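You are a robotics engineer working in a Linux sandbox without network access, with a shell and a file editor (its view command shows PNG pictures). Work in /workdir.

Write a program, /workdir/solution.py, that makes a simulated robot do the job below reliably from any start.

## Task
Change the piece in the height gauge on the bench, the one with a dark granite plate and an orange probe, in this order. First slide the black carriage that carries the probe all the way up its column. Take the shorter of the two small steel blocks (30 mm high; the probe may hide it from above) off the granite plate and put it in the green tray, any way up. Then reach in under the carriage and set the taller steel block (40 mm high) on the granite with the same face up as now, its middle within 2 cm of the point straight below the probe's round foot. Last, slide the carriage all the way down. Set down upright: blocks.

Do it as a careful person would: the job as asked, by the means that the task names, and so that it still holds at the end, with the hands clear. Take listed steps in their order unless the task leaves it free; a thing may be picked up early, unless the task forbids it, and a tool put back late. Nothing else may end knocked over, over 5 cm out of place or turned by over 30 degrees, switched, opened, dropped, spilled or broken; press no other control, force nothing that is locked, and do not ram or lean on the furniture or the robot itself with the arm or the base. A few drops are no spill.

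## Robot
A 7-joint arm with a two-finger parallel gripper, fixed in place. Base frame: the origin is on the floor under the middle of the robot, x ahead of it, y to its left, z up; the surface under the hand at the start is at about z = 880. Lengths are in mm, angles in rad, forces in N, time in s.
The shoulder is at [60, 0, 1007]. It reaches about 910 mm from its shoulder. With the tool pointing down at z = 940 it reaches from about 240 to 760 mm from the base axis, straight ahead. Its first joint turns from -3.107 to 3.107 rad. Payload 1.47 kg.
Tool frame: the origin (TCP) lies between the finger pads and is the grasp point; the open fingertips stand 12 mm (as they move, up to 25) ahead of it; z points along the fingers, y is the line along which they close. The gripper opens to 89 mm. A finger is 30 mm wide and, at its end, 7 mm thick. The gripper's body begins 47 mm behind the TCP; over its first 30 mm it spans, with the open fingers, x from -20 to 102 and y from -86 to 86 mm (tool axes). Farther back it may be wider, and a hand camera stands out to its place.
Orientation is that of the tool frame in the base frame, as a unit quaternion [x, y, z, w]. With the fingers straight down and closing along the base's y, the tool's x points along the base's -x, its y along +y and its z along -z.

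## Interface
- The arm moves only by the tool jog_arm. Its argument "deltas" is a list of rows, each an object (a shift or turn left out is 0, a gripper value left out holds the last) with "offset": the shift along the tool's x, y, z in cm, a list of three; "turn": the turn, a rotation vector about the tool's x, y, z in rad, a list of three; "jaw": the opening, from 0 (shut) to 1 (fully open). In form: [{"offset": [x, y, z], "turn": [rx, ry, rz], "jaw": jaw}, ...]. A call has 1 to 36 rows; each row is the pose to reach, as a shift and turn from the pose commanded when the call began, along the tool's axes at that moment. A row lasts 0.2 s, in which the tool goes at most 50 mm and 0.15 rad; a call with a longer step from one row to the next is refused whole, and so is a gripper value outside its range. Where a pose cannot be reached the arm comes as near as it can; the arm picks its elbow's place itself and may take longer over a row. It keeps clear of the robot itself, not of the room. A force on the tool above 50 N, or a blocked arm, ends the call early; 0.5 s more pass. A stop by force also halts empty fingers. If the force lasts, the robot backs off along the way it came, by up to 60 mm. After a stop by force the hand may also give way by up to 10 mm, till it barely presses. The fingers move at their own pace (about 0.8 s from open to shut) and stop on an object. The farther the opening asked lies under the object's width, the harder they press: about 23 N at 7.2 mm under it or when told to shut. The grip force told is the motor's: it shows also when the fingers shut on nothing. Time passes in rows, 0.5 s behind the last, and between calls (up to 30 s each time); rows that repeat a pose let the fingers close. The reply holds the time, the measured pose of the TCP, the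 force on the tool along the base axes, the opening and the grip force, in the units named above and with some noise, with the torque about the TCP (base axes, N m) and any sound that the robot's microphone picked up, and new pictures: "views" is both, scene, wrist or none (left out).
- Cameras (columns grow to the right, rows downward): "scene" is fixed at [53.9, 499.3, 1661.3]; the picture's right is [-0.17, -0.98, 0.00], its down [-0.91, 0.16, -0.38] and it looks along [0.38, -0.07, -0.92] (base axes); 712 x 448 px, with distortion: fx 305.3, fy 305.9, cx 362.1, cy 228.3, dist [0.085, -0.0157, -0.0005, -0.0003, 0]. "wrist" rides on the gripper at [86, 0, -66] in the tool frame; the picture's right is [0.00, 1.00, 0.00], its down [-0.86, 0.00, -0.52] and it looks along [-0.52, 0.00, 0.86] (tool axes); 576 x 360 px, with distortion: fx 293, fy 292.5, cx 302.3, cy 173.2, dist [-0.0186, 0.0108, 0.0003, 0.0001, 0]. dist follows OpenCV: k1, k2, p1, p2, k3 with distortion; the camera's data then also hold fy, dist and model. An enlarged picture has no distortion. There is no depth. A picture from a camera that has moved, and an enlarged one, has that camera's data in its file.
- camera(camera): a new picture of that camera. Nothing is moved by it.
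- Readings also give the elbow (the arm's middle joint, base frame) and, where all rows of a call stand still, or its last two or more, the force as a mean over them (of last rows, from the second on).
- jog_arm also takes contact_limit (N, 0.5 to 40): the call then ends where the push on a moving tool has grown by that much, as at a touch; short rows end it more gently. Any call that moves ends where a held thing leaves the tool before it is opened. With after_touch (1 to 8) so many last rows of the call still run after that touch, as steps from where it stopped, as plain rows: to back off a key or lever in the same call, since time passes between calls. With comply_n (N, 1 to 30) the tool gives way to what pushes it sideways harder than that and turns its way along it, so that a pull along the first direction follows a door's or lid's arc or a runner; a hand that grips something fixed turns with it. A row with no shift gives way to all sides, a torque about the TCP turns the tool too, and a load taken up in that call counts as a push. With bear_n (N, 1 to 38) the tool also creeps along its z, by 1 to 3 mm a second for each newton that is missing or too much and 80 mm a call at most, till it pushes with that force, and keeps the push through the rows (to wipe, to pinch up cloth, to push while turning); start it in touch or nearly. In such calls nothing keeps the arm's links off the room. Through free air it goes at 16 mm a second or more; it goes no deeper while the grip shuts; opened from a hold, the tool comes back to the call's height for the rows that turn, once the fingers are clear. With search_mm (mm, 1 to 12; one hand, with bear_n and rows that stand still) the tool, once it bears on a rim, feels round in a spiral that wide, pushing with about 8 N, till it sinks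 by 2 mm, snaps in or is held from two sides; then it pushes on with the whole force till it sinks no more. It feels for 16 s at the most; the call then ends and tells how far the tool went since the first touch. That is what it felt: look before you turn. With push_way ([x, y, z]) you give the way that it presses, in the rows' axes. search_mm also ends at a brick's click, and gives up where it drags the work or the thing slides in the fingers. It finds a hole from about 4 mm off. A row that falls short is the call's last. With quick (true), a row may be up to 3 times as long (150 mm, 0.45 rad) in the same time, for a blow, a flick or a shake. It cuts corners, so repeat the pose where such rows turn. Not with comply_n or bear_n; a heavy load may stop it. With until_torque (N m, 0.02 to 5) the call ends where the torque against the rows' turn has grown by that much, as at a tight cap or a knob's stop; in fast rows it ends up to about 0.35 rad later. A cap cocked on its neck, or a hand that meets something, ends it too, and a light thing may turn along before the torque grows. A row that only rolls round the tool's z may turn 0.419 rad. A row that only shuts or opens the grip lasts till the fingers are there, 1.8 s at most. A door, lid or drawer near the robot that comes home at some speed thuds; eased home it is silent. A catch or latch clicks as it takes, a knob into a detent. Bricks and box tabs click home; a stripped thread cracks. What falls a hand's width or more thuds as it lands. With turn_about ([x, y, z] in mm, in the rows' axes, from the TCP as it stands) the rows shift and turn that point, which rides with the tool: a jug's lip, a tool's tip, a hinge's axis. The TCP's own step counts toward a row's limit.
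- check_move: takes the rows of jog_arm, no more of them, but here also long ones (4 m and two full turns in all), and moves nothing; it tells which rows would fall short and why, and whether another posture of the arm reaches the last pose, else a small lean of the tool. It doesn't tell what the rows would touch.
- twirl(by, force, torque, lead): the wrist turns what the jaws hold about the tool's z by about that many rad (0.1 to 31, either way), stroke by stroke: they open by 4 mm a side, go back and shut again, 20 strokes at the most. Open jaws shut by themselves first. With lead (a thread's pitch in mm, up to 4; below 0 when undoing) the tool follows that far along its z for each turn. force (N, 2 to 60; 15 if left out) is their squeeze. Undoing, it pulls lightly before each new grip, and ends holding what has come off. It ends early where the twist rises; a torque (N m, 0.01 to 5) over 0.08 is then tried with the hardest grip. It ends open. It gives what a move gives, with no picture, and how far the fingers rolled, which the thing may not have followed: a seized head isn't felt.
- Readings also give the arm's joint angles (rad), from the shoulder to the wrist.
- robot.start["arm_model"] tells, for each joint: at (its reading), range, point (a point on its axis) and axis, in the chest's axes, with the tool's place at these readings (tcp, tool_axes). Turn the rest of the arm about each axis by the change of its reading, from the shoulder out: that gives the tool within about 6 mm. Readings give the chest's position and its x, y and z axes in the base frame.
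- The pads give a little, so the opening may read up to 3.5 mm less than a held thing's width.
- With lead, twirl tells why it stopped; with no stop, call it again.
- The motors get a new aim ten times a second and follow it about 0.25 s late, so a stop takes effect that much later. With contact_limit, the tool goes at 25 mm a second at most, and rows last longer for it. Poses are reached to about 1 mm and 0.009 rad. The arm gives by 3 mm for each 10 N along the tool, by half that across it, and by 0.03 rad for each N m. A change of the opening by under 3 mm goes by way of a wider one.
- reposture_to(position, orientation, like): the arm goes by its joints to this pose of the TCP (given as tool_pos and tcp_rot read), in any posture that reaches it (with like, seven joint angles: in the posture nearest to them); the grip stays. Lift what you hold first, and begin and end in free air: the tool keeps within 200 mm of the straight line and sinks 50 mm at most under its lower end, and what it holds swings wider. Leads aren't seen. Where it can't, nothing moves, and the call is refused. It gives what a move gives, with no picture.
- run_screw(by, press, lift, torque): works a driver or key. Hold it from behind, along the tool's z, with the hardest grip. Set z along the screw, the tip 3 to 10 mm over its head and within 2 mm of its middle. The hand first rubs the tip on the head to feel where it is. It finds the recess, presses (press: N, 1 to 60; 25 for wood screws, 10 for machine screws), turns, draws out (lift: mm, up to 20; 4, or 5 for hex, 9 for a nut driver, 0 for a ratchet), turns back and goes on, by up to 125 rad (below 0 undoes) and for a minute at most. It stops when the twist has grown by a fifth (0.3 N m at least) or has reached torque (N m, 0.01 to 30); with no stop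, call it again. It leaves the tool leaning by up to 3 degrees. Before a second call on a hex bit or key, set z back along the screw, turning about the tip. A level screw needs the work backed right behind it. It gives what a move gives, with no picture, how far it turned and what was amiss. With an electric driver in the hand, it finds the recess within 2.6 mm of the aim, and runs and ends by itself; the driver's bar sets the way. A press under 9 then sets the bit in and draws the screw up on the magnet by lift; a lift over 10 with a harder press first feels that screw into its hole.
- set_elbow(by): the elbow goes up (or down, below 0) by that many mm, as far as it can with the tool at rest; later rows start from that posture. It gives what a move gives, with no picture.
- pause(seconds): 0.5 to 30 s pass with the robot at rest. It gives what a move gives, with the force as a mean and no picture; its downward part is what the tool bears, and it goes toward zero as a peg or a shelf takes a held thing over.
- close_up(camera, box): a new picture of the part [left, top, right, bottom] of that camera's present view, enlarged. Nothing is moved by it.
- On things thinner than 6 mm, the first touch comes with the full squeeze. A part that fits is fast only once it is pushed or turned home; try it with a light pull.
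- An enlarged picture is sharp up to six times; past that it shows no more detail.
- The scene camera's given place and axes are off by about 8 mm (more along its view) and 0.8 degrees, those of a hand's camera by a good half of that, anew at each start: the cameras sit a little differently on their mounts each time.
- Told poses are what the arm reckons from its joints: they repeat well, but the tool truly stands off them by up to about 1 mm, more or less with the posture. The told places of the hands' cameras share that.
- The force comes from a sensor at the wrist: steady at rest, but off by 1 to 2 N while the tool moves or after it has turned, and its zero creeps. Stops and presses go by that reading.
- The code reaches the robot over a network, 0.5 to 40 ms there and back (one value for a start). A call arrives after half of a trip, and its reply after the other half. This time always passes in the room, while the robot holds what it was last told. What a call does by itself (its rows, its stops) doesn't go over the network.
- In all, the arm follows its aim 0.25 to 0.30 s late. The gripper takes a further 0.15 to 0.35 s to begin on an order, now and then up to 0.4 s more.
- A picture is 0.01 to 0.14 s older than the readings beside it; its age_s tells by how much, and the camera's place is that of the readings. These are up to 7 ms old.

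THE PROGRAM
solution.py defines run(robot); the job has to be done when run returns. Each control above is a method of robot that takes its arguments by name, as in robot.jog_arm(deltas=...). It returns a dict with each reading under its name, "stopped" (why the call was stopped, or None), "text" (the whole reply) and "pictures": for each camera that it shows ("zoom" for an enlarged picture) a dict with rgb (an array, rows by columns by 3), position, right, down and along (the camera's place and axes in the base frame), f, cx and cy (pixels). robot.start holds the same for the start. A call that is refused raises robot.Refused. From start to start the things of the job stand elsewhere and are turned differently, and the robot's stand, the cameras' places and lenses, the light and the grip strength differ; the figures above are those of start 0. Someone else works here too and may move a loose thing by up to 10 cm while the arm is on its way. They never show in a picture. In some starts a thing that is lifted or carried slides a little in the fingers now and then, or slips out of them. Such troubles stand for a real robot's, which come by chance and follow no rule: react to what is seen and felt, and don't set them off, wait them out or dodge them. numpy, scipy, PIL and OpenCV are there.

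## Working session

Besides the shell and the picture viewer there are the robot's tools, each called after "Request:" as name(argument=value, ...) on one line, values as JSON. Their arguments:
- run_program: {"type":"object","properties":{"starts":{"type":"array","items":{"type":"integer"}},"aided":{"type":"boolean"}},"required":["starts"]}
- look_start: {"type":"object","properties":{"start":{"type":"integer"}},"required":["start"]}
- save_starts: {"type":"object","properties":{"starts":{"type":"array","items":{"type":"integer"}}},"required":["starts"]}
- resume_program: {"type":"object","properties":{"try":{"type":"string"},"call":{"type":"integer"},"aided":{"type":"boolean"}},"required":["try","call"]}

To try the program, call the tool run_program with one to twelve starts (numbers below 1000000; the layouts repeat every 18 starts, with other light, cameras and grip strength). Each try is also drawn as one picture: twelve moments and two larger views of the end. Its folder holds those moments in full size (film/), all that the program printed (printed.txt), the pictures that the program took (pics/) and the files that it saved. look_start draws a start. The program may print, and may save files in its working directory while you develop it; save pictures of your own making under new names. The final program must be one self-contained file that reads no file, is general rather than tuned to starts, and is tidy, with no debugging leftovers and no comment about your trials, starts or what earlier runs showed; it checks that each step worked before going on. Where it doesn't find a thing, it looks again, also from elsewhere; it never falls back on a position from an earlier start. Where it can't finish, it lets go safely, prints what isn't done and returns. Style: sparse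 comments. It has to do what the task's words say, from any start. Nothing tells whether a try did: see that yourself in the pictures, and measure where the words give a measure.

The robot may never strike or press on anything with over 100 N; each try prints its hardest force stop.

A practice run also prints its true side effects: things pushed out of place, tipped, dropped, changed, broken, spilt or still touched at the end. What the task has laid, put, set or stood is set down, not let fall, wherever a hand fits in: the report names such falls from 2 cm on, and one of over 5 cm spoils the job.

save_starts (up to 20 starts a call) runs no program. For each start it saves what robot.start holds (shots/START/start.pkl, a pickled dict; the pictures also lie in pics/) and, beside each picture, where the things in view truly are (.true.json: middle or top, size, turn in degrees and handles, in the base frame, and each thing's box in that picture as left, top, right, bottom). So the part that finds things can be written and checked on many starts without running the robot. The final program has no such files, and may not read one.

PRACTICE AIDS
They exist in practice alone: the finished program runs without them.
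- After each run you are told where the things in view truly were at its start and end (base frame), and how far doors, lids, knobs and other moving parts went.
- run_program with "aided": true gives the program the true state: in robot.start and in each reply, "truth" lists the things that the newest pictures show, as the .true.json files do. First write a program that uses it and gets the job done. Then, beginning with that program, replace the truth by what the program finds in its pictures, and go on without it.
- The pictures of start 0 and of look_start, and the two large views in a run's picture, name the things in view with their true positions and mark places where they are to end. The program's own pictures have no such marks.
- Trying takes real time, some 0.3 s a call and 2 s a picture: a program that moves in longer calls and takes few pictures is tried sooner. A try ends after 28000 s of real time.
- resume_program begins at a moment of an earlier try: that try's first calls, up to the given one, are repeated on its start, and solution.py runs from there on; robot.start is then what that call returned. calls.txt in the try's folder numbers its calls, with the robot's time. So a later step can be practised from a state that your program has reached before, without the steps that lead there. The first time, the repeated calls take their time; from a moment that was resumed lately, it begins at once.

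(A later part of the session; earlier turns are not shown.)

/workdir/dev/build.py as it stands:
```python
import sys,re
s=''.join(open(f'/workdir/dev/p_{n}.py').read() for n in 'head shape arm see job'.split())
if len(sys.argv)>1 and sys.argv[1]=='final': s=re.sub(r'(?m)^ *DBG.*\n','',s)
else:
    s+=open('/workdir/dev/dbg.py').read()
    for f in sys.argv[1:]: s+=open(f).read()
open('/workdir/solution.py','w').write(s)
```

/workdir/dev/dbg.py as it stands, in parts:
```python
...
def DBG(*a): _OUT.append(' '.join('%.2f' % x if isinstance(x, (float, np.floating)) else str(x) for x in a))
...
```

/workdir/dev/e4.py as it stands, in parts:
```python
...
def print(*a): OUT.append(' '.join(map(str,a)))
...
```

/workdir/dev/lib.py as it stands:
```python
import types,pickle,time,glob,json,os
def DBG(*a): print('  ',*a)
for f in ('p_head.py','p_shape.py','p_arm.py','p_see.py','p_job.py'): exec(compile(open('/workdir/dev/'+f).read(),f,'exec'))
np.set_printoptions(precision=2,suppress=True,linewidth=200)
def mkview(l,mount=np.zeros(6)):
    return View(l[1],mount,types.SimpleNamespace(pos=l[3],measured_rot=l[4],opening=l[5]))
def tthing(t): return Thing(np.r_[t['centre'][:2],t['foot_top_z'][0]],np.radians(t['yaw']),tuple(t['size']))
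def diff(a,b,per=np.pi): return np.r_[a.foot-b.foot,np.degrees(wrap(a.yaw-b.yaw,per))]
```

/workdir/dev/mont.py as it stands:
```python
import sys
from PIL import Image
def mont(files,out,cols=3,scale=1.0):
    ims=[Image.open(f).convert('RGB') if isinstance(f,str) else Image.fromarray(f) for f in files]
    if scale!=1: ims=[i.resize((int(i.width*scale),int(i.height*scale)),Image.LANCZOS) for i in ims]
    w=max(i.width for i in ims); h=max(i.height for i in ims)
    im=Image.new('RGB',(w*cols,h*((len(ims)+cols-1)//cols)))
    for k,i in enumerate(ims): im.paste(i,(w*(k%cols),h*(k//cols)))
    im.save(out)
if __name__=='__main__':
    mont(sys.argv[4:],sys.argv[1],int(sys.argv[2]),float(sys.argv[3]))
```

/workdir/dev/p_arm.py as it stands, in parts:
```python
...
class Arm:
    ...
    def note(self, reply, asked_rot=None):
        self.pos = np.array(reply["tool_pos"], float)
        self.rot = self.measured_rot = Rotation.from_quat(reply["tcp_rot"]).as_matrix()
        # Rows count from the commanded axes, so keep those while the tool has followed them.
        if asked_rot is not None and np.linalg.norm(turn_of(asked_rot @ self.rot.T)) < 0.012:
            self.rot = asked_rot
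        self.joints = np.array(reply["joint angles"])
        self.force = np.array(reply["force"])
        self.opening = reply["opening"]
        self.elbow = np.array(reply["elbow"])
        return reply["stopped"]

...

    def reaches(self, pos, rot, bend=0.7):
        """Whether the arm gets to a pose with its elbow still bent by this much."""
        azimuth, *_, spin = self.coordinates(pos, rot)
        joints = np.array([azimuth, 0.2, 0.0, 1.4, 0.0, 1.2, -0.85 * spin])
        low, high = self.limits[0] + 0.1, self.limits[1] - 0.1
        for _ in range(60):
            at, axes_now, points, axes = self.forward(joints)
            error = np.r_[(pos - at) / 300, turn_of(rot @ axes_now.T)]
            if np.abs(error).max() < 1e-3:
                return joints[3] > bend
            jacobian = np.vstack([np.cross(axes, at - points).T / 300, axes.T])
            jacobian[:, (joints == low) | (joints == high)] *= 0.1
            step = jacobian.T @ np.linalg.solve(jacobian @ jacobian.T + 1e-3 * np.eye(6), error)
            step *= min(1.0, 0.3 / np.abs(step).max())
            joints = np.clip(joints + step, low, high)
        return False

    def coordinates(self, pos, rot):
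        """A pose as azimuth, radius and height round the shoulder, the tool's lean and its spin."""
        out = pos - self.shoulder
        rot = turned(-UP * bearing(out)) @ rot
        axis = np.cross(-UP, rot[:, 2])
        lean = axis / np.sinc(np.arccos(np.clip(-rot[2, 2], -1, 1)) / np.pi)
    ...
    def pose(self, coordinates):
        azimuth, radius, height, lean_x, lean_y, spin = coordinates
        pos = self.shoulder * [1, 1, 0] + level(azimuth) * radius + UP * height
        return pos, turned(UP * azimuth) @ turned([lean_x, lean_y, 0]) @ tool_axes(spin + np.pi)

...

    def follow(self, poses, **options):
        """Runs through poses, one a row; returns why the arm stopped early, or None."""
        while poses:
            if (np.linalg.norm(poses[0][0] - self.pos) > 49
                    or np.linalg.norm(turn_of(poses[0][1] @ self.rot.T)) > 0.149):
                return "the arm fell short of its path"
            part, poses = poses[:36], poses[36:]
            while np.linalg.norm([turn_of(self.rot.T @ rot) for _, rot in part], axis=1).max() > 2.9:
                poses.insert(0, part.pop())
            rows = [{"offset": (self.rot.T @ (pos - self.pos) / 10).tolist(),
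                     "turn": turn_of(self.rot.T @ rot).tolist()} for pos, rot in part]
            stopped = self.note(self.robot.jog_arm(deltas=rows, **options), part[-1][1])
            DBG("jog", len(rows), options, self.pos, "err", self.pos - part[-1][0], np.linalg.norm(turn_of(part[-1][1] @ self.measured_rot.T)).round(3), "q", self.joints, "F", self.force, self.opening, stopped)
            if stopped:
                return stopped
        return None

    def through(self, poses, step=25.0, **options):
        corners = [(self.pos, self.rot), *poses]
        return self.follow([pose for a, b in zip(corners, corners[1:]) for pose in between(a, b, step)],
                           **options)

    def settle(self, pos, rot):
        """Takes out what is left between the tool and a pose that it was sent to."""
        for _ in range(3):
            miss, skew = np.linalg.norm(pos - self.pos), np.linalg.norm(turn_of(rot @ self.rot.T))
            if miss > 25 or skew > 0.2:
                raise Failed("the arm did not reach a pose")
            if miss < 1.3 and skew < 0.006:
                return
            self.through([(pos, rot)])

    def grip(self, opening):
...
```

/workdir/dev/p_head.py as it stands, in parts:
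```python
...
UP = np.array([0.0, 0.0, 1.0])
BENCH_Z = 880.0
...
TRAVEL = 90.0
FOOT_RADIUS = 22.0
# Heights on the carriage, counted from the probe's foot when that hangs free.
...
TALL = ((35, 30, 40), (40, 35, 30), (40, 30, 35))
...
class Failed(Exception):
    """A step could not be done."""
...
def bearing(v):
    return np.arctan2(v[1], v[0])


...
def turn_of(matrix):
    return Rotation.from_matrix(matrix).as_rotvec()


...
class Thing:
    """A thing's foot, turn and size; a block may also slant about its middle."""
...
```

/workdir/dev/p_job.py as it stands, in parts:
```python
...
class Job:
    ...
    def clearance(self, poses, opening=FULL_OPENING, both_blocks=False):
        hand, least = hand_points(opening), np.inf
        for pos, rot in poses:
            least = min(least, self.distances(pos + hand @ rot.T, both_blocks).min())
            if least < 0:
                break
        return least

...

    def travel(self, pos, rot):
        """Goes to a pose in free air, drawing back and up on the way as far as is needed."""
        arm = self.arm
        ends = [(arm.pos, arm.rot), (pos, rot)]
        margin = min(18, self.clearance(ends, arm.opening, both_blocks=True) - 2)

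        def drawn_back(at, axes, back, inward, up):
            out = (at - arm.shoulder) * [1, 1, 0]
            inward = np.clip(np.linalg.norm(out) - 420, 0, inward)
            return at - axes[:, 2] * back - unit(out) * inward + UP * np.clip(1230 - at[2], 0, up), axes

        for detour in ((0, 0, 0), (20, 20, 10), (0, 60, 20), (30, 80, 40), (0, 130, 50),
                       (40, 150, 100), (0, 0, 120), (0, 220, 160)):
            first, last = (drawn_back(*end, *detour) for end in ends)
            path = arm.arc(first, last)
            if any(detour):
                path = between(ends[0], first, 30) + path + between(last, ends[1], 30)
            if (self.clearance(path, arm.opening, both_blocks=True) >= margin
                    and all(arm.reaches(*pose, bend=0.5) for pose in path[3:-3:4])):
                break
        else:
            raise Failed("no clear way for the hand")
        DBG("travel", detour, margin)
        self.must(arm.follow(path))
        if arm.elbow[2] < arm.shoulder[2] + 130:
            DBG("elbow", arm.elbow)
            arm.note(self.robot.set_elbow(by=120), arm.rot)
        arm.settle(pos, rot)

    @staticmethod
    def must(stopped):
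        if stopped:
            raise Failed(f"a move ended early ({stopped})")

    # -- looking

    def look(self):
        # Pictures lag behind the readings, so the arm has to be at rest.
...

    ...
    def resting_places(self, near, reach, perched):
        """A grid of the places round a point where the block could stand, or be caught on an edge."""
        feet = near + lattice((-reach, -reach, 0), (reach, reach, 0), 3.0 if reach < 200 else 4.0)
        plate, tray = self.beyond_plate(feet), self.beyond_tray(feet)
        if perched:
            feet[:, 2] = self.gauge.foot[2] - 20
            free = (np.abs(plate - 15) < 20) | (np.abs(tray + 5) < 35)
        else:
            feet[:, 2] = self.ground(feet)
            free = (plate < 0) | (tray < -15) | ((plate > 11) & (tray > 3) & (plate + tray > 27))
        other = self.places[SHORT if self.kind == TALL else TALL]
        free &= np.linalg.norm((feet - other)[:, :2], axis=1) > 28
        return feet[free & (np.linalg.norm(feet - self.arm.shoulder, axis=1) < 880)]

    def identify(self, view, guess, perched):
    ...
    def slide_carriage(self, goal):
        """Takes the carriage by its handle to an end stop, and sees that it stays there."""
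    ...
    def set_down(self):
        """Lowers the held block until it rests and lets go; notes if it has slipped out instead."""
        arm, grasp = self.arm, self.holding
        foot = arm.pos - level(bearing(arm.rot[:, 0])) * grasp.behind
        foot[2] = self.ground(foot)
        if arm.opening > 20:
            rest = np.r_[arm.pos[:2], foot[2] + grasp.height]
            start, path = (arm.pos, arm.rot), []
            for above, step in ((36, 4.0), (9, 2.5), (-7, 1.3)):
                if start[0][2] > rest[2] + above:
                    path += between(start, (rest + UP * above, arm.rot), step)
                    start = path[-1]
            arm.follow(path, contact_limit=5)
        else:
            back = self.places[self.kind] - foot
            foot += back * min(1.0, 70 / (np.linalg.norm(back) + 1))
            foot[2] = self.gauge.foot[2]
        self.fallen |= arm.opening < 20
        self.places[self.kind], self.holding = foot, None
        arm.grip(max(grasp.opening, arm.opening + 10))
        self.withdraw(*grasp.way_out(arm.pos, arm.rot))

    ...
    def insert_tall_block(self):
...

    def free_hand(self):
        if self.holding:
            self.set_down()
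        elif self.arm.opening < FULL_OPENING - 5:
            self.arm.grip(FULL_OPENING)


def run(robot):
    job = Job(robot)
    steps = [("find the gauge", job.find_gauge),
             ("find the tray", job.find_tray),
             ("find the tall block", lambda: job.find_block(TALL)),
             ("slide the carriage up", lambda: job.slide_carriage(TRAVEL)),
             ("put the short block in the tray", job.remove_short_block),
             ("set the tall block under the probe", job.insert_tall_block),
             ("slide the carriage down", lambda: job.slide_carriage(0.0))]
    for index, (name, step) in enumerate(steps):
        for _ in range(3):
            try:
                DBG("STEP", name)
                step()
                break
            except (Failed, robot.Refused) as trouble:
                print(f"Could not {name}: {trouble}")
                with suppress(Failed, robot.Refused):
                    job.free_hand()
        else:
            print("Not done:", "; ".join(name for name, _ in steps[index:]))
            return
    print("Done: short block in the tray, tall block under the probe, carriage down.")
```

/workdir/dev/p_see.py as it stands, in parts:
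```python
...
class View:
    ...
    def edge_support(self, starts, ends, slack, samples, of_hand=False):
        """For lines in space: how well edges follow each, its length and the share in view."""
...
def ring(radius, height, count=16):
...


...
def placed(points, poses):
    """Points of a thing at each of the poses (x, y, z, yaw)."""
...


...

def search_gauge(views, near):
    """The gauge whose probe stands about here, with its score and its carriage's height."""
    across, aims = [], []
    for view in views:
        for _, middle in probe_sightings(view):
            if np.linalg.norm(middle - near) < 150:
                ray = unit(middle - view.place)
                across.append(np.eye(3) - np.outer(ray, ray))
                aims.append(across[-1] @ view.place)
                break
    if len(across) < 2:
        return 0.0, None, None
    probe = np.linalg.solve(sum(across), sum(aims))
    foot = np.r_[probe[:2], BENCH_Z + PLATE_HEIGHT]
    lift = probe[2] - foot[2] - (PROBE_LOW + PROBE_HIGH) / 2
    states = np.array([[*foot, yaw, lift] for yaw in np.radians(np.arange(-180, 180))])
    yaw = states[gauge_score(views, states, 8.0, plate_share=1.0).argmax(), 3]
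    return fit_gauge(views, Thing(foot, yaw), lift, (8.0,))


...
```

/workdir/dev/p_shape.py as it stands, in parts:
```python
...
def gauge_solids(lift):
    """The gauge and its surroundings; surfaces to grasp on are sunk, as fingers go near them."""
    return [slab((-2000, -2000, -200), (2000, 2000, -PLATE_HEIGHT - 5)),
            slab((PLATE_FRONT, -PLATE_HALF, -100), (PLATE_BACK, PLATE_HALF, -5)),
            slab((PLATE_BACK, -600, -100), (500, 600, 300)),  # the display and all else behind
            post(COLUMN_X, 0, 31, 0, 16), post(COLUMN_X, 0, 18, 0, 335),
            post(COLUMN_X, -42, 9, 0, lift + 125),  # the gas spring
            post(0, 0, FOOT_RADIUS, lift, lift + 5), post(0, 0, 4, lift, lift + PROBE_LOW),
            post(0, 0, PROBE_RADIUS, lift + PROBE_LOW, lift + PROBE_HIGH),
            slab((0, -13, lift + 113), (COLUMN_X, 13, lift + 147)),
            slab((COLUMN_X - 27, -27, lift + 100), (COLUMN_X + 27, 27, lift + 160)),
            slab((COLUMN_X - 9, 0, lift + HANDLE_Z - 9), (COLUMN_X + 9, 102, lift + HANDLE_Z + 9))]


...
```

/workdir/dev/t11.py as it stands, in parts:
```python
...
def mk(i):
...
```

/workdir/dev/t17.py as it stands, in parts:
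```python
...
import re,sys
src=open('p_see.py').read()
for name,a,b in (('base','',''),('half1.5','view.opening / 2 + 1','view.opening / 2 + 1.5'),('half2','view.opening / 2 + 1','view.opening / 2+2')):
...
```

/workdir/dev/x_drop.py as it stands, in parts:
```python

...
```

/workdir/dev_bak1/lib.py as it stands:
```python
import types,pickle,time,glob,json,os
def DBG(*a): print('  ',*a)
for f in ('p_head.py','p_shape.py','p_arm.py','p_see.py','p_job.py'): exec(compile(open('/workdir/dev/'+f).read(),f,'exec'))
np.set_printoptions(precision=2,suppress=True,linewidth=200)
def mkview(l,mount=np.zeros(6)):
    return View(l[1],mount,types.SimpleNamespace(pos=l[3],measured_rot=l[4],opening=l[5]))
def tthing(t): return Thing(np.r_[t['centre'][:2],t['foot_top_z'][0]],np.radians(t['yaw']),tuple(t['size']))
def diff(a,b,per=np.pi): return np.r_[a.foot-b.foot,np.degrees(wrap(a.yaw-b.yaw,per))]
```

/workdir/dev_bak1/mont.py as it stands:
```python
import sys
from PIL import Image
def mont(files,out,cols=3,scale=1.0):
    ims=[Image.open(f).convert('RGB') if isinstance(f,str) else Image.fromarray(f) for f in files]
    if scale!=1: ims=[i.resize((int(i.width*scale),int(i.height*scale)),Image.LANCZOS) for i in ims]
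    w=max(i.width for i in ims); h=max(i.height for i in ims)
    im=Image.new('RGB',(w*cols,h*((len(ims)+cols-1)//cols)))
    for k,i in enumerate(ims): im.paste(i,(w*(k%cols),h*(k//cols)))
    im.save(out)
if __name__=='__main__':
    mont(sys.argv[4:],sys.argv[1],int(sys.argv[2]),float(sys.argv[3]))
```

```bash
cd /workdir/runs && for d in 009*14*; do grep -E "^ *[0-9.]* *(jog|elbow|STEP|travel)|Could" $d/out.txt | sed 's/F \[.*//; s/err \[[^]]*\]//' | tr -s ' ' | cut -c1-150 | head -150; done
```

```text
STEP find the gauge
travel (0, 0, 0) 18
jog 8 {} [ 230.9 425.2 1226.2] 0.00 q [ 1.52 -0.41 -0.18 1.89 -0.33 1.16 -1.06] 
travel (0, 0, 0) 18
jog 14 {} [ 290. 360.1 1285.4] 0.00 q [ 1.08 -0.74 -0.02 2.27 -0.26 0.62 0.29] 
travel (0, 0, 0) 18
jog 14 {} [ 366.2 316. 1226.6] 0.01 q [ 0.75 -0.48 0.02 1.97 0.08 1.11 1.43] 
STEP find the tray
travel (0, 0, 0) 18
jog 6 {} [ 188.2 263.9 1147.4] 0.00 q [ 0.82 -0.67 0.16 2.11 0.15 1.6 1.61] 
STEP find the tall block
travel (0, 0, 0) 18
jog 11 {} [ 416.6 181.7 1219.6] 0.00 q [ 0.97 -0.49 -0.33 1.85 -0.22 1.41 0.18] 
travel (0, 0, 0) 18
jog 11 {} [ 319.5 281.9 1052.3] 0.00 q [ 1.31 -0.45 -0.39 2.21 -0.19 1.25 -0.77] 
STEP slide the carriage up
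travel (0, 0, 0) 18
jog 10 {} [ 363.3 546. 1156.5] 0.01 q [ 1.28 -0.05 -0.21 1.99 -0.86 0.32 -0.59] 
jog 1 {} [ 362.9 544.2 1157.9] 0.01 q [ 1.28 -0.06 -0.21 2. -0.86 0.32 -0.59] 
jog 5 {} [ 447.1 630.8 1139.2] 0.01 q [ 1.21 0.35 -0.22 1.58 -0.53 0.27 -0.88] 
jog 10 {'contact_limit': 8} [ 474.2 659.1 1114.2] 0.01 q [ 1.15 0.5 -0.18 1.43 -0.48 0.26 -0.92] 
jog 9 {'contact_limit': 25} [ 474.3 659.2 1146.9] 0.01 q [ 1.12 0.48 -0.13 1.36 -0.44 0.34 -0.98] 
jog 20 {'contact_limit': 10} [ 474.1 659. 1154.9] 0.01 q [ 1.11 0.48 -0.12 1.34 -0.43 0.37 -1. ] 
jog 9 {} [ 362.5 544.7 1197.9] 0.01 q [ 1.23 -0.08 -0.14 1.92 -0.73 0.4 -0.73] 
STEP put the short block in the tray
travel (0, 0, 0) 18
jog 7 {} [ 398.5 562.3 1086.7] 0.00 q [ 1.16 0.47 -0.1 1.16 -0.14 1.28 -1.42] 
travel (30, 80, 40) 18
jog 28 {} [ 444.8 419. 1156.3] 0.00 q [ 1.11 0.17 -0.39 1.38 0.22 1.38 1.03] 
jog 7 {} [ 511.7 476.6 1086.5] 0.00 q [ 1. 0.49 -0.38 1.15 0.39 1.32 1.3 ] 
travel (0, 60, 20) 18
jog 27 {} [ 414.2 437.9 1080.3] 0.00 q [ 1.08 -0.1 -0.19 2.03 -0.03 0.68 -1.18] 
jog 19 {} [ 415.2 486.3 1042.9] 0.01 q [ 1.19 0. -0.25 2.13 -0.34 0.3 -2.7 ] 
jog 4 {} [435.8 507. 977.5] 0.01 q [ 1.15 0.19 -0.24 2.11 -0.36 0.13 -2.67] 
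jog 14 {'contact_limit': 6} [470.4 543.7 962. ] 0.01 q [ 1.1 0.36 -0.19 1.92 -0.22 0.14 -2.78] 
jog 34 {'contact_limit': 12} [365.5 435.6 965.5] 0.01 q [ 1.28 -0.09 -0.4 2.42 -0.9 0.11 -2.2 ] 
jog 8 {'contact_limit': 5} [365.3 435.6 962.6] 0.01 q [ 1.27 -0.08 -0.39 2.42 -0.92 0.11 -2.18] 
jog 8 {} [ 309.4 378.2 1042.2] 0.00 q [ 1.37 -0.54 -0.35 2.58 -0.78 0.46 -2.33] 
travel (0, 0, 0) 18
jog 10 {} [ 317.4 436.6 1098. ] 0.01 q [ 1.48 0.02 -0.45 1.67 0. 1.36 -2.02] 
travel (0, 0, 0) 18
jog 6 {} [ 368.6 451.7 1068.9] 0.00 q [ 1.44 0.28 -0.56 1.44 0.15 1.46 -1.5 ] 
jog 3 {} [ 374.8 444. 1013.3] 0.00 q [ 1.43 0.26 -0.55 1.62 0.14 1.29 -1.52] 
jog 14 {'contact_limit': 6} [375.7 443.9 958.3] 0.00 q [ 1.41 0.29 -0.52 1.74 0.15 1.15 -1.53] 
jog 5 {} [289.4 410.2 978.8] 0.00 q [ 1.51 -0.01 -0.45 2.01 -0.01 1.13 -1.31] 
jog 8 {} [ 282.6 417.4 1089.8] 0.00 q [ 1.49 -0.02 -0.4 1.71 -0.01 1.45 -1.29] 
travel (0, 0, 0) 18
jog 10 {} [ -12.8 341.2 1153.3] 0.01 q [ 1.92 -0.48 -0.08 1.98 -0.07 1.54 -1.19] 
travel (0, 0, 0) 18
jog 11 {} [ 297.2 446.5 1100. ] 0.00 q [ 1.52 0.02 -0.44 1.67 -0. 1.36 -1.48] 
travel (0, 0, 0) 18
jog 22 {} [ 313. 379.4 1053. ] 0.00 q [ 1.42 -0.18 -0.4 1.99 -0.07 1.21 1.01] 
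travel (0, 0, 0) 18
jog 7 {} [ 279.3 400. 1018.7] 0.00 q [ 1.46 -0.07 -0.38 1.97 -0.03 1.25 0.3 ] 
jog 3 {} [272.8 391.8 963.1] 0.01 q [ 1.45 -0.07 -0.36 2.13 -0.03 1.09 0.31] 
jog 4 {} [ 279.4 398.7 1018.7] 0.00 q [ 1.43 -0.08 -0.35 1.98 -0.03 1.24 0.3 ] 
travel (0, 0, 0) 18
jog 12 {} [ 228.7 438.9 1046. ] 0.00 q [ 1.49 -0.02 -0.23 1.84 -0.11 1.34 -0.91] 
travel (0, 0, 0) 18
jog 12 {} [ 279.7 399.7 1018.5] 0.00 q [ 1.32 -0.07 -0.25 1.97 -0.02 1.24 0.29] 
jog 3 {} [272.6 392.4 963.5] 0.00 q [ 1.31 -0.07 -0.23 2.13 -0.02 1.08 0.29] 
jog 14 {'contact_limit': 6} [273.1 391.9 907.8] 0.00 q [ 1.29 -0.01 -0.22 2.23 -0. 0.92 0.28] 
jog 10 {} [109.4 339.9 977.9] 0.00 q [ 1.43 -0.44 -0.01 2.43 -0. 1.15 0.63] 
jog 32 {'contact_limit': 5} [109. 340. 911.8] 0.00 q [ 1.42 -0.36 0.01 2.57 0.01 0.94 0.62] 
jog 8 {} [ 116.2 346.7 1022. ] 0.00 q [ 1.38 -0.43 0.02 2.3 0.01 1.27 0.6 ] 
travel (0, 0, 0) 18
jog 13 {} [ 146.1 294.7 1051.6] 0.00 q [ 1.05 -0.69 0.16 2.41 0.13 1.32 1.82] 
STEP set the tall block under the probe
travel (0, 0, 0) 18
jog 7 {} [ 338.3 186.2 1047.6] 0.01 q [ 0.69 -0.58 -0.08 2.36 -0.04 1.26 2.01] 
travel (0, 0, 0) 18
jog 14 {} [ 377.7 244.2 1054.2] 0.01 q [ 1.04 -0.37 -0.33 2.16 -0.13 1.24 0.57] 
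travel (0, 0, 0) 18
jog 13 {} [ 343.6 235.7 1018.6] 0.00 q [ 0.81 -0.37 -0.1 2.26 -0.04 1.25 1.99] 
jog 3 {} [341.5 245.9 963.2] 0.00 q [ 0.8 -0.31 -0.08 2.37 -0.03 1.09 2. ] 
jog 4 {} [ 344.2 235.5 1018.5] 0.00 q [ 0.82 -0.37 -0.11 2.26 -0.04 1.25 1.98] 
travel (0, 0, 0) 18
jog 2 {} [ 338.4 188.1 1047.7] 0.01 q [ 0.75 -0.58 -0.13 2.36 -0.06 1.26 2.03] 
travel (0, 0, 0) 18
jog 16 {} [ 402.7 184.9 1054.7] 0.00 q [ 1.14 -0.44 -0.5 2.17 -0.28 1.29 0.24] 
travel (0, 0, 0) 18
jog 12 {} [ 372.6 171.9 1018.8] 0.00 q [ 1.42 -0.59 -0.73 2.27 -0.39 1.35 -1.02] 
jog 3 {} [375. 161.3 963.3] 0.01 q [ 1.41 -0.58 -0.81 2.41 -0.44 1.2 -1.02] 
jog 14 {'contact_limit': 6} [374.9 162.7 908.6] 0.00 q [ 1.42 -0.5 -0.89 2.51 -0.46 1.01 -1.04] 
jog 11 {} [375.4 321.4 987.9] 0.00 q [ 1.65 -0.12 -0.83 2.07 -0.09 1.16 -1.09] 
jog 8 {} [ 371.7 330. 1098.6] 0.00 q [ 1.7 -0.12 -0.82 1.75 -0.09 1.47 -1.07] 
travel (0, 0, 0) 18
jog 3 {} [ 355.5 289.5 1102.8] 0.00 q [ 1.63 -0.4 -0.68 1.97 -0.28 1.4 -0.7 ] 
travel (0, 0, 0) 18
jog 10 {} [ 260.1 267.4 1037.7] 0.01 q [ 1.75 -0.92 -0.56 2.52 -0.63 1.24 -1.42] 
travel (0, 0, 0) 18
jog 3 {} [ 330.6 288.9 1019.3] 0.01 q [ 1.94 -0.5 -0.93 2.15 -0.4 1.33 -1.55] 
jog 3 {} [339. 284.3 962.8] 0.01 q [ 1.93 -0.46 -1.01 2.27 -0.42 1.16 -1.59] 
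jog 14 {'contact_limit': 6} [338.4 283.5 908.3] 0.01 q [ 1.98 -0.39 -1.13 2.38 -0.42 0.99 -1.61] 
jog 10 {} [374.7 445. 978.9] 0.00 q [ 1.89 0.48 -1.15 1.68 0.45 1.28 -1.72] 
jog 18 {'contact_limit': 5} [375. 444.7 958.4] 0.00 q [ 1.88 0.49 -1.12 1.72 0.46 1.23 -1.72] 
jog 8 {} [ 367.2 451.8 1068.5] 0.01 q [ 1.84 0.45 -1.14 1.43 0.4 1.52 -1.65] 
travel (20, 20, 10) 18
jog 21 {} [ 413.5 454.1 1102.4] 0.00 q [ 1.75 0.66 -1.4 1.26 0.74 1.66 0.09] 
travel (0, 0, 0) 18
jog 12 {} [ 440.9 381.2 1042.7] 0.01 q [ 1.34 0.65 -1.26 1.48 1.19 1.94 0.93] 
jog 4 {} [420.9 401.6 977.3] 0.00 q [ 1.45 0.69 -1.25 1.64 1.22 1.81 0.85] 
jog 14 {'contact_limit': 6} [383.9 436.3 962.2] 0.00 q [ 1.6 0.68 -1.26 1.72 1.26 1.73 0.89] 
jog 18 {'contact_limit': 15} [361.6 458.3 968.8] 0.01 q [ 2.13 1.35 -1.65 1.45 0.53 1.54 1.4 ] 
jog 11 {'contact_limit': 5} [360.8 459. 962.8] 0.00 q [ 2.14 1.36 -1.64 1.46 0.54 1.53 1.41] 
jog 8 {} [ 368. 452.3 1072.9] 0.00 q [ 2.06 1.2 -1.72 1.27 0.41 1.67 1.33] 
travel (0, 0, 0) 18
jog 9 {} [ 368.8 365.5 1087. ] 0.01 q [ 1.89 -0.4 -0.87 2.03 -0.36 1.09 2.27] 
travel (0, 0, 0) 18
jog 2 {} [ 380. 410.7 1064.2] 0.00 q [ 1.98 0.12 -1.14 1.72 0.13 1.27 1.96] 
jog 1 {} [ 377.5 413.1 1065.3] 0.00 q [ 1.98 0.13 -1.13 1.72 0.13 1.27 1.96] 
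jog 1 {} [ 378.3 411.7 1064.8] 0.00 q [ 1.98 0.12 -1.13 1.72 0.13 1.27 1.96] 
travel (0, 0, 0) 18
jog 24 {} [ 358.2 456.6 1067.4] 0.01 q [ 1.68 0.2 -0.78 1.59 0.15 1.31 -0.76] 
jog 3 {} [ 355. 463.3 1067.5] 0.00 q [ 1.64 0.2 -0.72 1.58 0.14 1.3 -1.1 ] 
travel (20, 20, 10) 18
jog 29 {} [ 445.2 379.5 1042.9] 0.00 q [ 1.2 0.51 -0.99 1.48 1.03 1.81 0.98] 
jog 4 {} [422.6 400.1 977.5] 0.00 q [ 1.31 0.53 -0.99 1.65 1.06 1.67 0.9 ] 
jog 14 {'contact_limit': 6} [386.6 435.9 962.7] 0.00 q [ 1.42 0.5 -0.96 1.72 1.08 1.55 0.95] 
jog 18 {'contact_limit': 15} [364.7 456. 969.3] 0.00 q [ 2.11 1. -1.32 1.49 0.12 1.41 1.66] 
jog 11 {'contact_limit': 5} [364.1 456.8 963. ] 0.00 q [ 2.11 1. -1.31 1.5 0.13 1.4 1.66] 
jog 8 {} [ 371.7 449.7 1072.6] 0.00 q [ 2.06 0.9 -1.38 1.31 0.04 1.59 1.56] 
travel (0, 0, 0) 18
jog 9 {} [ 407.4 373.8 1086.5] 0.00 q [ 2.57 0.24 -1.96 1.85 0.47 1.21 1.12] 
travel (0, 0, 0) 18
jog 6 {} [ 440.6 383.9 1042.6] 0.00 q [ 2.77 -0.59 -1.97 1.57 0.2 1.37 1.48] 
jog 4 {} [417.2 405.1 977.1] 0.00 q [ 2.8 -0.61 -2. 1.74 0.2 1.18 1.44] 
jog 1 {} [419.5 404.3 978.5] 0.01 q [ 2.8 -0.61 -2. 1.74 0.2 1.19 1.44] 
jog 14 {'contact_limit': 6} [383.2 439. 962.2] 0.01 q [ 2.86 -0.61 -1.98 1.81 0.2 1.07 1.48] 
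jog 18 {'contact_limit': 15} [372.8 449.2 982. ] 0.83 q [ 3.06 -0.86 -1.59 1.62 -0.87 1.52 2.28] 
jog 18 {'contact_limit': 5} [373. 449.8 977.5] 0.00 q [ 3.06 -0.87 -1.6 1.63 -0.87 1.51 2.28] 
jog 8 {} [374. 448.5 991.6] 0.00 q [ 3.06 -0.81 -1.62 1.6 -0.82 1.51 2.25] 
travel (20, 20, 10) 18
jog 23 {} [ 365. 448.8 1093.7] 0.83 q [ 3.06 -0.67 -1.56 1.44 -0.7 1.62 0.78] 
STEP set the tall block under the probe
travel (0, 0, 0) 18
jog 16 {} [ 345.6 458.8 1097.9] 0.89 q [ 3.06 -0.52 -1.65 1.49 -0.56 1.52 -0.27] 
STEP set the tall block under the probe
travel (0, 60, 20) 18
jog 17 {} [ 392.5 421.1 1117.8] 0.01 q [ 3.06 -0.69 -1.59 1.28 -0.62 1.74 0.93] 
```

```bash
cd /workdir/runs && python3 - <<'E'
import re,glob,numpy as np
np.set_printoptions(precision=2,suppress=True,linewidth=200)
for d in sorted(glob.glob('00[6789]*')):
    q=np.array([[float(x) for x in m.split()] for m in re.findall(r' q \[([^]]*)\]',open(d+'/out.txt').read())])
    print(d,len(q),q.min(0),q.max(0),(abs(q[:,2])>0.9).sum(), open(d+'/out.txt').read().count('elbow'))
E
cd ../dev; python3 -c "
from t11 import *
J,G,s,t=mk(0); print(J.arm.limits)"; sed -n '/TESTDROP/,$p' ../runs/009_start7/out.txt | sed 's/q \[[^]]*\]//; s/err \[[^]]*\]//' | tr -s ' ' | cut -c1-140 | head -30
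```

```text
006_start1 46 [ 0.29 -0.75 -0.1   1.15 -1.13  0.06 -2.77] [1.38 0.56 0.43 2.8  0.19 1.61 1.58] 0 0
006_start11 62 [-1.13 -0.56  0.03  0.84 -1.33  0.26 -2.73] [0.28 0.77 0.94 2.55 0.38 1.68 1.28] 1 0
006_start12 43 [ 0.06 -0.66 -0.62  1.1  -1.    0.18 -2.66] [ 1.18  0.68 -0.09  2.51  0.19  1.55  1.49] 0 0
006_start5 43 [ 0.44 -0.59 -0.55  1.   -0.68  0.24 -1.84] [1.13 0.67 0.44 2.44 0.98 1.55 3.05] 0 0
007_start0 55 [ 0.22 -0.63  0.12  0.99 -1.06  0.16 -2.36] [1.1  0.71 0.55 2.43 0.3  1.61 1.51] 0 0
007_start10 60 [ 0.82 -0.62 -1.16  0.89 -1.08 -0.01 -2.58] [ 1.81  0.75 -0.1   2.47  0.91  1.71  1.49] 6 0
007_start17 57 [-1.25 -0.67  0.37  0.96 -1.64  0.42 -2.13] [0.93 1.46 2.44 2.52 1.07 2.03 2.21] 40 1
007_start2 51 [-0.56 -1.44 -2.21  1.15 -1.16  0.03 -2.07] [ 1.3   0.93 -0.26  2.73  1.53  2.07  2.32] 16 1
007_start3 66 [ 0.05 -0.8  -0.45  1.16 -1.04 -0.01 -2.82] [1.38 0.49 0.77 2.7  0.41 1.74 3.08] 0 0
007_start5 53 [-0.17 -0.59 -0.03  0.91 -0.66  0.22 -1.85] [1.13 0.67 0.67 2.44 0.98 1.59 2.08] 0 0
007_start7 137 [-0.96 -0.73 -2.77  0.91 -0.87  0.14 -2.36] [ 1.91  1.49 -0.34  2.49  1.51  2.26  1.33] 132 5
007_start9 54 [-0.09 -0.7  -0.43  0.98 -0.98 -0.   -2.08] [1.03 0.65 0.46 2.48 0.59 1.68 2.81] 0 0
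008_start13 44 [ 0.53 -0.83 -1.94  1.12 -1.11  0.14 -2.25] [2.46 0.55 0.09 2.52 0.56 1.68 1.59] 4 0
008_start14 51 [ 0.75 -0.74 -0.39  1.14 -0.91  0.12 -2.69] [1.71 0.5  0.2  2.58 0.36 1.64 1.97] 0 0
008_start15 81 [ 0.02 -1.23 -1.05  1.05 -1.    0.08 -2.77] [1.46 0.74 0.1  2.72 0.89 1.83 1.98] 10 1
008_start6 47 [-0.87 -0.77 -2.77  0.97 -0.62  0.18 -2.39] [ 1.82  0.7  -0.43  2.33  1.02  1.7   1.39] 30 0
008_start7 37 [-0.95 -0.82 -2.12  0.97 -0.77  0.16 -2.15] [ 1.04  0.88 -0.35  2.42  1.21  1.66  2.64] 9 0
008_start8 221 [ 0.63 -0.81 -1.85  1.14 -1.53  0.06 -2.83] [3.06 0.75 0.13 2.58 0.96 1.68 2.34] 83 0
009_start14 93 [ 0.69 -0.92 -2.    1.15 -0.92  0.11 -2.78] [3.06 1.36 0.16 2.58 1.26 1.94 2.28] 33 0
009_start20 122 [-3.06 -1.1  -0.27  1.16 -1.26 -0.01 -3.02] [-0.36  0.96  2.89  2.75  0.96  1.94  3.06] 44 0
009_start35 94 [-1.34 -0.74  0.19  0.65 -1.94  0.43 -2.46] [1.26 1.16 2.4  2.57 1.04 2.2  2.34] 65 0
009_start7 119 [-1.96 -1.68 -2.12  0.96 -1.32  0.17 -2.15] [1.45 0.88 0.65 2.62 1.21 2.15 2.65] 22 3
[[-3.05 -2.02 -3.05 -0.05 -3.05 -1.66 -3.05]
 [ 3.05  2.06  3.05  3.16  3.05  3.11  3.05]]
TESTDROP 14.40 [ 352.07 -405.88 911.3 ]
grip 60 59.60 [ 352. -405.7 980.2] [-0.2 -0.1 0. ]
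grip 0 30.00 [ 351.8 -405.8 980.3] [-0.6 -0.3 0.5]
jog 33 {'contact_limit': 5} [ 351.8 -405.7 980.3] 0.01 F [-0.7 0.5 0.5] 30.00 stopped in row 2: the force on the tool changed by as much as 
grip 54 53.50 [ 351.8 -405.7 980.3] [-0.1 0.1 0.1]
jog 8 {} [ 357.1 -415.1 1089.5] 0.00 F [ 0. -0.1 -0.5] 53.50 None
grip 89.00 88.50 [ 356.9 -415.2 1089.8] [-0.2 -0.3 -0.1]
travel (0, 0, 0) 18
jog 8 {} [ 116.9 -395.8 1220.4] 0.00 F [-0.6 -0.1 0.2] 88.50 None
pic 24 w cpu 7.86
truth [([349.0, -401.0, 945.0], -63.0, [930.0, 960.0]), ([125.0, -595.0, 900.0], -28.0, [880.0, 920.0])]
candidate 0.58 T(33.2 -338.8 881.5 134d 35x30x30)
pic 25 z cpu 9.20
rejected [(0.5376855006603489, T(27.7 -332.6 881.5 133d 30x30x35))]
candidate 0.57 T(514.2 -271.1 881.5 139d 35x30x30)
pic 26 z cpu 9.50
rejected [(0.5923750451375704, T(510.4 -275.4 881.5 139d 40x30x35))]
candidate 0.54 T(19.9 -95.8 881.5 18d 35x30x30)
pic 27 z cpu 9.80
travel (0, 0, 0) 18
jog 12 {} [ -20.5 -108.4 1054.8] 0.01 F [ 0.1 -0.1 1.4] 88.50 None
elbow [ 156. 256. 1125.1]
pic 28 w cpu 10.15
truth [([349.0, -401.0, 945.0], -63.0, [930.0, 960.0]), ([125.0, -595.0, 900.0], -28.0, [880.0, 920.0])]
pic 29 z cpu 10.16
BLOCK 0.10 T(21.9 -99.1 881.5 111d 30x30x35) 2 [-0.37, 0.1, 0.04, -0.17, -0.14]
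travel (0, 0, 0) 18
jog 9 {} [ -79. -375.8 1220.6] 0.01 F [0.1 0. 0.7] 88.50 None
pic 30 w cpu 10.49
truth [([349.0, -401.0, 945.0], -63.0, [930.0, 960.0]), ([125.0, -595.0, 900.0], -28.0, [880.0, 920.0])]
```

```bash
cd /workdir && rm -rf dev_bak2 && cp -r dev dev_bak2 && cd dev && python3 - <<'E'
import re
a=open('p_arm.py').read()
a=a.replace('''        self.elbow = np.array(reply["elbow"])
''','')
a=a.replace('''    def reaches(self, pos, rot, bend=0.7):
        """Whether the arm gets to a pose with its elbow still bent by this much."""
''','''    def posture(self, pos, rot):
        """Joint angles that reach a pose with the elbow up, or None."""
''')
a=a.replace('''                return joints[3] > bend
''','''                return joints
''')
a=a.replace('''            joints = np.clip(joints + step, low, high)
        return False
''','''            joints = np.clip(joints + step, low, high)
        return None

    def reaches(self, pos, rot, bend=0.7):
        """Whether the arm gets to a pose with its elbow still bent by this much."""
        joints = self.posture(pos, rot)
        return joints is not None and joints[3] > bend
''')
a=a.replace('''        while poses:
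            if (np.linalg.norm(poses[0][0] - self.pos) > 49
                    or np.linalg.norm(turn_of(poses[0][1] @ self.rot.T)) > 0.149):
                return "the arm fell short of its path"
''','''        while poses:
            if not self.is_near(*poses[0], 49, 0.149):
                return "the arm is off its path"
''')
a=a.replace('''            if stopped:
                return stopped
        return None
''','''            if stopped or not self.is_near(*part[-1], 25, 0.2):
                return stopped or "the arm fell short of a pose"
        return None
''')
a=a.replace('''    def follow(self, poses''','''    def is_near(self, pos, rot, distance, angle):
        return (np.linalg.norm(pos - self.pos) < distance
                and np.linalg.norm(turn_of(rot @ self.rot.T)) < angle)

    def follow(self, poses''')
a=a.replace('''            miss, skew = np.linalg.norm(pos - self.pos), np.linalg.norm(turn_of(rot @ self.rot.T))
            if miss > 25 or skew > 0.2:
                raise Failed("the arm did not reach a pose")
            if miss < 1.3 and skew < 0.006:
                return
            self.through([(pos, rot)])
''','''            if not self.is_near(pos, rot, 1.3, 0.006):
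                self.through([(pos, rot)])

    def reposture(self, pos, rot):
        reply = self.robot.reposture_to(position=pos.tolist(), like=self.posture(pos, rot).tolist(),
                                        orientation=Rotation.from_matrix(rot).as_quat().tolist())
        DBG("REPOSTURE", self.joints, reply["joint angles"], reply["text"][:200].replace("\\n", " "))
        return self.note(reply, rot)
''')
open('p_arm.py','w').write(a)
j=open('p_job.py').read()
j=j.replace('''    def travel(self, pos, rot):
        """Goes to a pose in free air, drawing back and up on the way as far as is needed."""
''','''    def travel(self, pos, rot):
        """Goes to a pose in free air; a twisted arm is first set right, well away from things."""
        arm = self.arm
        if abs(arm.joints[2]) > 0.9:
            azimuth, *_, spin = arm.coordinates(arm.pos, arm.rot)
            away = arm.pose([azimuth, 380, BENCH_Z + 340, 0, 0, np.clip(spin, -2, 2)])
            self.go_round(*away)
            with suppress(self.robot.Refused):
                self.must(arm.reposture(*away))
        self.go_round(pos, rot)
        arm.settle(pos, rot)

    def go_round(self, pos, rot):
        """Goes to a pose, drawing back and up on the way as far as is needed."""
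''')
j=j.replace('''        if arm.elbow[2] < arm.shoulder[2] + 130:
            DBG("elbow", arm.elbow)
            arm.note(self.robot.set_elbow(by=120), arm.rot)
        arm.settle(pos, rot)
''','')
j=j.replace('''        return feet[free & (np.linalg.norm(feet - self.arm.shoulder, axis=1) < 880)]
''','''        radius = np.linalg.norm((feet - self.arm.shoulder)[:, :2], axis=1)
        return feet[free & (radius > 180) & (radius < 870)]
''')
j=j.replace('''            arm.follow(path, contact_limit=5)
''','''            arm.follow(path, contact_limit=5)
            foot[2] = max(foot[2], arm.pos[2] - grasp.height)
''')
open('p_job.py','w').write(j)
E
python3 - <<'E'
import sys; sys.path.insert(0,'/workdir/dev')
import os; os.chdir('/workdir/dev')
from t11 import *
for i in (0,7,17,2):
    J,G,s,t=mk(i); a=J.arm
    for az in (-2,-1,0,1,2):
        for sp in (-2,0,2):
            p=a.pose([az,380,1220,0,0,sp]); q=a.posture(*p)
            if az in(1,) : print(i,az,sp,q,round(J.clearance([p])))
            assert q is not None
for i in range(18):
    if i in (4,16): continue
    J,G,s,t=mk(i); a=J.arm; az=bearing(G.foot-a.shoulder)
    print(i,a.shoulder,[round(J.clearance([a.pose([az,380,1220,0,0,sp])])) for sp in (-2,0,2)],a.joints, np.hypot(*(t.foot-a.shoulder)[:2]).round())
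E
cat sh2.py
```

```text
0 1 -2 [ 1.02 -0.2  -0.01  1.52 -0.    1.83  2.  ] 276
0 1 0 [ 1.   -0.2  -0.    1.52 -0.    1.83 -0.  ] 261
0 1 2 [ 0.98 -0.2   0.01  1.52  0.    1.83 -2.  ] 278
7 1 -2 [ 1.02 -0.2  -0.01  1.52 -0.    1.83  2.  ] 333
7 1 0 [ 1.   -0.2  -0.    1.52 -0.    1.83 -0.  ] 333
7 1 2 [ 0.98 -0.2   0.01  1.52  0.    1.83 -2.  ] 333
17 1 -2 [ 1.02 -0.2  -0.01  1.52 -0.    1.83  2.  ] 256
17 1 0 [ 1.   -0.2  -0.    1.52 -0.    1.83  0.  ] 231
17 1 2 [ 0.98 -0.2   0.01  1.52  0.    1.83 -2.  ] 247
2 1 -2 [ 1.02 -0.2  -0.01  1.51 -0.    1.83  2.  ] 333
2 1 0 [ 1.   -0.2  -0.    1.51 -0.    1.83 -0.  ] 333
2 1 2 [ 0.98 -0.2   0.01  1.51  0.    1.83 -2.  ] 333
0 [  60.1     0.22 1007.  ] [273, 253, 273] [ 1.02 -0.37 -0.26  1.33 -0.11  2.16 -2.43] 413.0
1 [  60.      0.02 1007.1 ] [231, 215, 231] [ 1.61 -0.32  0.01  1.49  0.    1.97 -1.52] 262.0
2 [  60.      0.21 1006.8 ] [226, 209, 226] [-0.44 -0.23 -0.28  1.39 -0.07  1.97  2.4 ] 282.0
3 [  59.8     0.12 1007.1 ] [225, 209, 225] [ 1.23 -0.39  0.01  1.55  0.    1.98 -1.91] 499.0
5 [  60.     -0.08 1007.1 ] [273, 253, 273] [ 1.21 -0.48 -0.41  1.45 -0.22  2.13 -2.42] 385.0
6 [  59.7    -0.19 1007.  ] [278, 264, 278] [-0.48 -0.24 -0.23  1.41 -0.06  1.97  2.42] 556.0
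7 [  60.2    -0.09 1007.1 ] [278, 264, 278] [-0.56 -0.24 -0.11  1.42 -0.03  1.96  2.46] 598.0
8 [  60.      0.12 1006.9 ] [231, 215, 231] [ 1.73 -0.57 -0.79  1.41 -0.47  2.1  -2.37] 403.0
9 [  59.9    0.  1006.9] [274, 254, 274] [ 0.72 -0.24 -0.01  1.42 -0.    1.96 -2.43] 504.0
10 [  59.9    0.1 1007. ] [274, 254, 274] [ 1.6  -0.53 -0.73  1.45 -0.39  2.07 -2.39] 490.0
11 [  60.1     0.09 1007.1 ] [262, 243, 262] [ 0.55 -0.13  0.07  1.31  0.01  1.96 -2.52] 348.0
12 [  60.     -0.11 1006.9 ] [262, 243, 262] [ 1.44 -0.67 -0.58  1.36 -0.48  2.3  -2.51] 363.0
13 [  60.1     0.02 1006.9 ] [225, 209, 225] [ 1.64 -0.31  0.01  1.49  0.01  1.97 -1.48] 302.0
14 [  60.      0.12 1006.9 ] [231, 215, 231] [ 1.79 -0.04 -0.03  1.21 -0.01  1.97 -1.39] 373.0
15 [  60.1     0.09 1006.9 ] [262, 243, 262] [ 1.4  -0.53 -0.59  1.26 -0.39  2.3  -2.53] 351.0
17 [  60.2     0.02 1006.9 ] [249, 231, 249] [ 0.89 -0.34 -0.18  1.31 -0.07  2.17 -2.47] 333.0
import pickle,sys,cv2
from mont import mont
ims=[]; C={}
for a in sys.argv[3:]:
    r,ks=a.split(':')
    L=pickle.load(open(f'../runs/{r}/log.pkl','rb'))
    for k in ks.split(','):
        im=L[int(k)][1]['rgb'].copy(); cv2.putText(im,r+':'+k,(5,25),0,.8,(255,0,0),2); ims.append(im)
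mont(ims,'../pics/t.png',int(sys.argv[1]),float(sys.argv[2]))
```

```bash
cd /workdir/dev && python3 sh2.py 3 0.8 007_start0:-2,-1 007_start10:-1 007_start17:-1 007_start3:-1 009_start35:-1
```

```text
(no output)
```

View /workdir/pics/t.png

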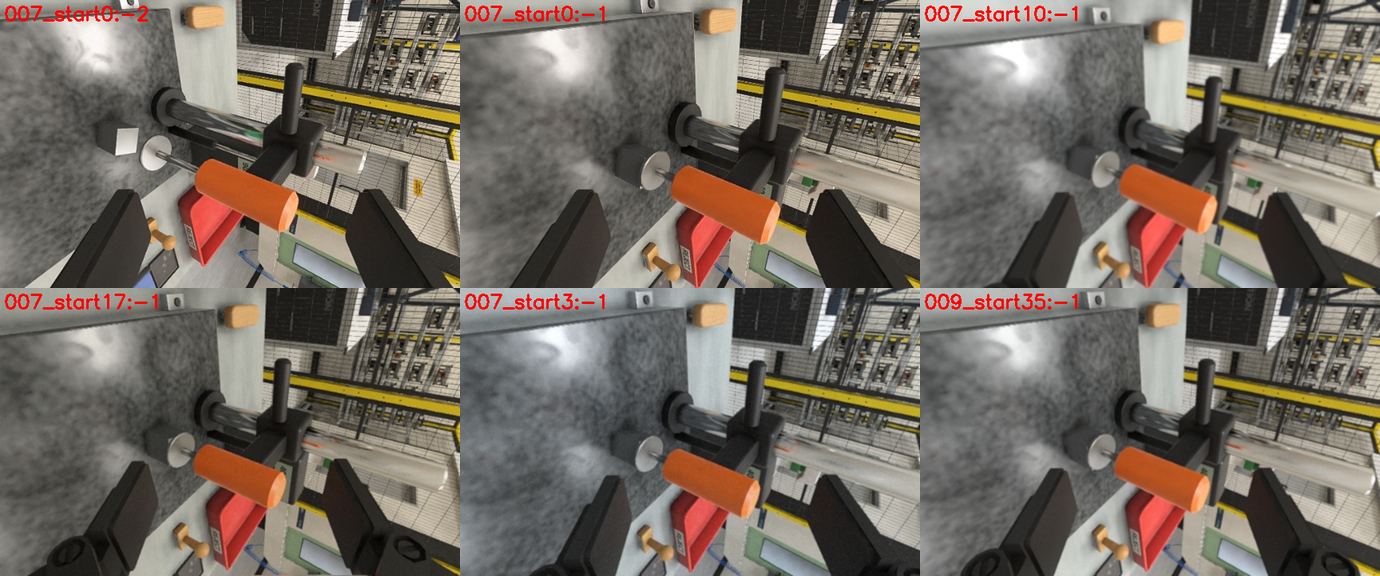

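```bash
cd /workdir/dev && cat > t19.py <<'E'
from lib import *
import re
for d in sorted(glob.glob('../runs/00[6789]*')):
    o=open(d+'/out.txt').read()
    if 'STEP slide the carriage down' not in o: continue
    L=pickle.load(open(d+'/log.pkl','rb'))
    g=[l for l in o.split('\n') if l.startswith('GAUGE')][-1]
    n=[float(x) for x in re.findall(r'-?\d+\.?\d*',g)]
    G=Thing(np.array(n[1:4]),0)
    v=mkview(L[-1],L[-1][2]['mount'])
    hs=np.arange(0,70,0.5); rim=ring(FOOT_RADIUS,0,24)
    P=np.array([[*(G.foot+UP*h),0] for h in hs])
    out=[]
    for R in (20,21,22):
        rim=ring(R,0,24)
        s=v.edge_support(placed(rim[:-1],P),placed(rim[1:],P),1.5,4)[0].mean(1)
        out.append((R,hs[s.argmax()],round(s.max(),2),round(s[hs<12].max(),2)))
    print(d[8:],np.array(out).ravel())
E
python3 t19.py
```

```text
006_start1 [20.   44.5   0.47  0.2  21.   44.    0.6   0.19 22.   44.    0.63  0.2 ]
006_start11 [20.   45.5   0.46  0.16 21.   45.    0.6   0.17 22.   45.    0.63  0.18]
006_start12 [20.   44.5   0.46  0.24 21.   43.5   0.6   0.24 22.   44.    0.65  0.27]
007_start0 [20.   46.5   0.43  0.26 21.   45.5   0.57  0.24 22.   45.    0.63  0.24]
007_start10 [20.   44.5   0.47  0.24 21.   45.5   0.52  0.27 22.   46.    0.55  0.29]
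007_start17 [20.   46.5   0.48  0.24 21.   45.5   0.63  0.24 22.   45.5   0.68  0.25]
007_start2 [20.   47.    0.47  0.2  21.   46.    0.61  0.23 22.   46.5   0.66  0.26]
007_start3 [20.   45.5   0.46  0.21 21.   44.5   0.55  0.22 22.   44.5   0.59  0.24]
007_start9 [20.   43.5   0.48  0.2  21.   45.    0.59  0.2  22.   45.5   0.63  0.22]
008_start15 [20.   44.5   0.45  0.28 21.   43.5   0.61  0.29 22.   43.5   0.66  0.28]
008_start8 [20.   43.    0.51  0.27 21.   43.    0.61  0.27 22.   43.    0.6   0.26]
009_start20 [20.   45.5   0.45  0.24 21.   44.    0.6   0.22 22.   44.    0.67  0.21]
009_start35 [20.   45.5   0.45  0.26 21.   44.5   0.59  0.26 22.   44.5   0.67  0.26]
```

```bash
cd /workdir/dev && python3 - <<'E'
s=open('p_see.py').read()
s=s.replace('''def search_gauge(views, near):''','''def gauge_reading(view, gauge):
    """The height of the probe's foot over the granite."""
    heights, rim = np.arange(0, TRAVEL, 0.5), ring(FOOT_RADIUS, FOOT_HEIGHT, 24)
    feet = (gauge.foot + np.outer(heights, UP))[:, None]
    return heights[view.edge_support(feet + rim[:-1], feet + rim[1:], 1.5, 4)[0].mean(1).argmax()]


def search_gauge(views, near):''')
open('p_see.py','w').write(s)
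s=open('p_head.py').read().replace('FOOT_RADIUS = 22.0','FOOT_RADIUS, FOOT_HEIGHT = 22.0, 5.0'); open('p_head.py','w').write(s)
s=open('p_shape.py').read().replace('FOOT_RADIUS, lift, lift + 5)','FOOT_RADIUS, lift, lift + FOOT_HEIGHT)'); open('p_shape.py','w').write(s)
j=open('p_job.py').read()
j=j.replace('''    def free_hand(self):''','''    def lower_probe(self):
        """Slides the carriage down; a block that is then missing under the probe is put back."""
        for again in (False, True):
            if again:
                self.slide_carriage(TRAVEL)
                self.insert_tall_block()
            self.slide_carriage(0.0)
            reading = gauge_reading(self.look(), self.gauge)
            DBG("READING", reading)
            if abs(reading - TALL[0][2]) < 7:
                return
        raise Failed("the probe does not rest on the tall block")

    def free_hand(self):''')
j=j.replace('lambda: job.slide_carriage(0.0))]','job.lower_probe)]')
open('p_job.py','w').write(j)
E
cat >> t19.py <<'E'
    print(gauge_reading(v,G))
E
python3 t19.py | grep -v start | tr '\n' ' '; python3 build.py x_drop.py
```

```text
39.0 40.0 39.0 40.0 41.0 40.5 41.5 39.5 40.5 38.5 38.0 39.0 39.5 
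```

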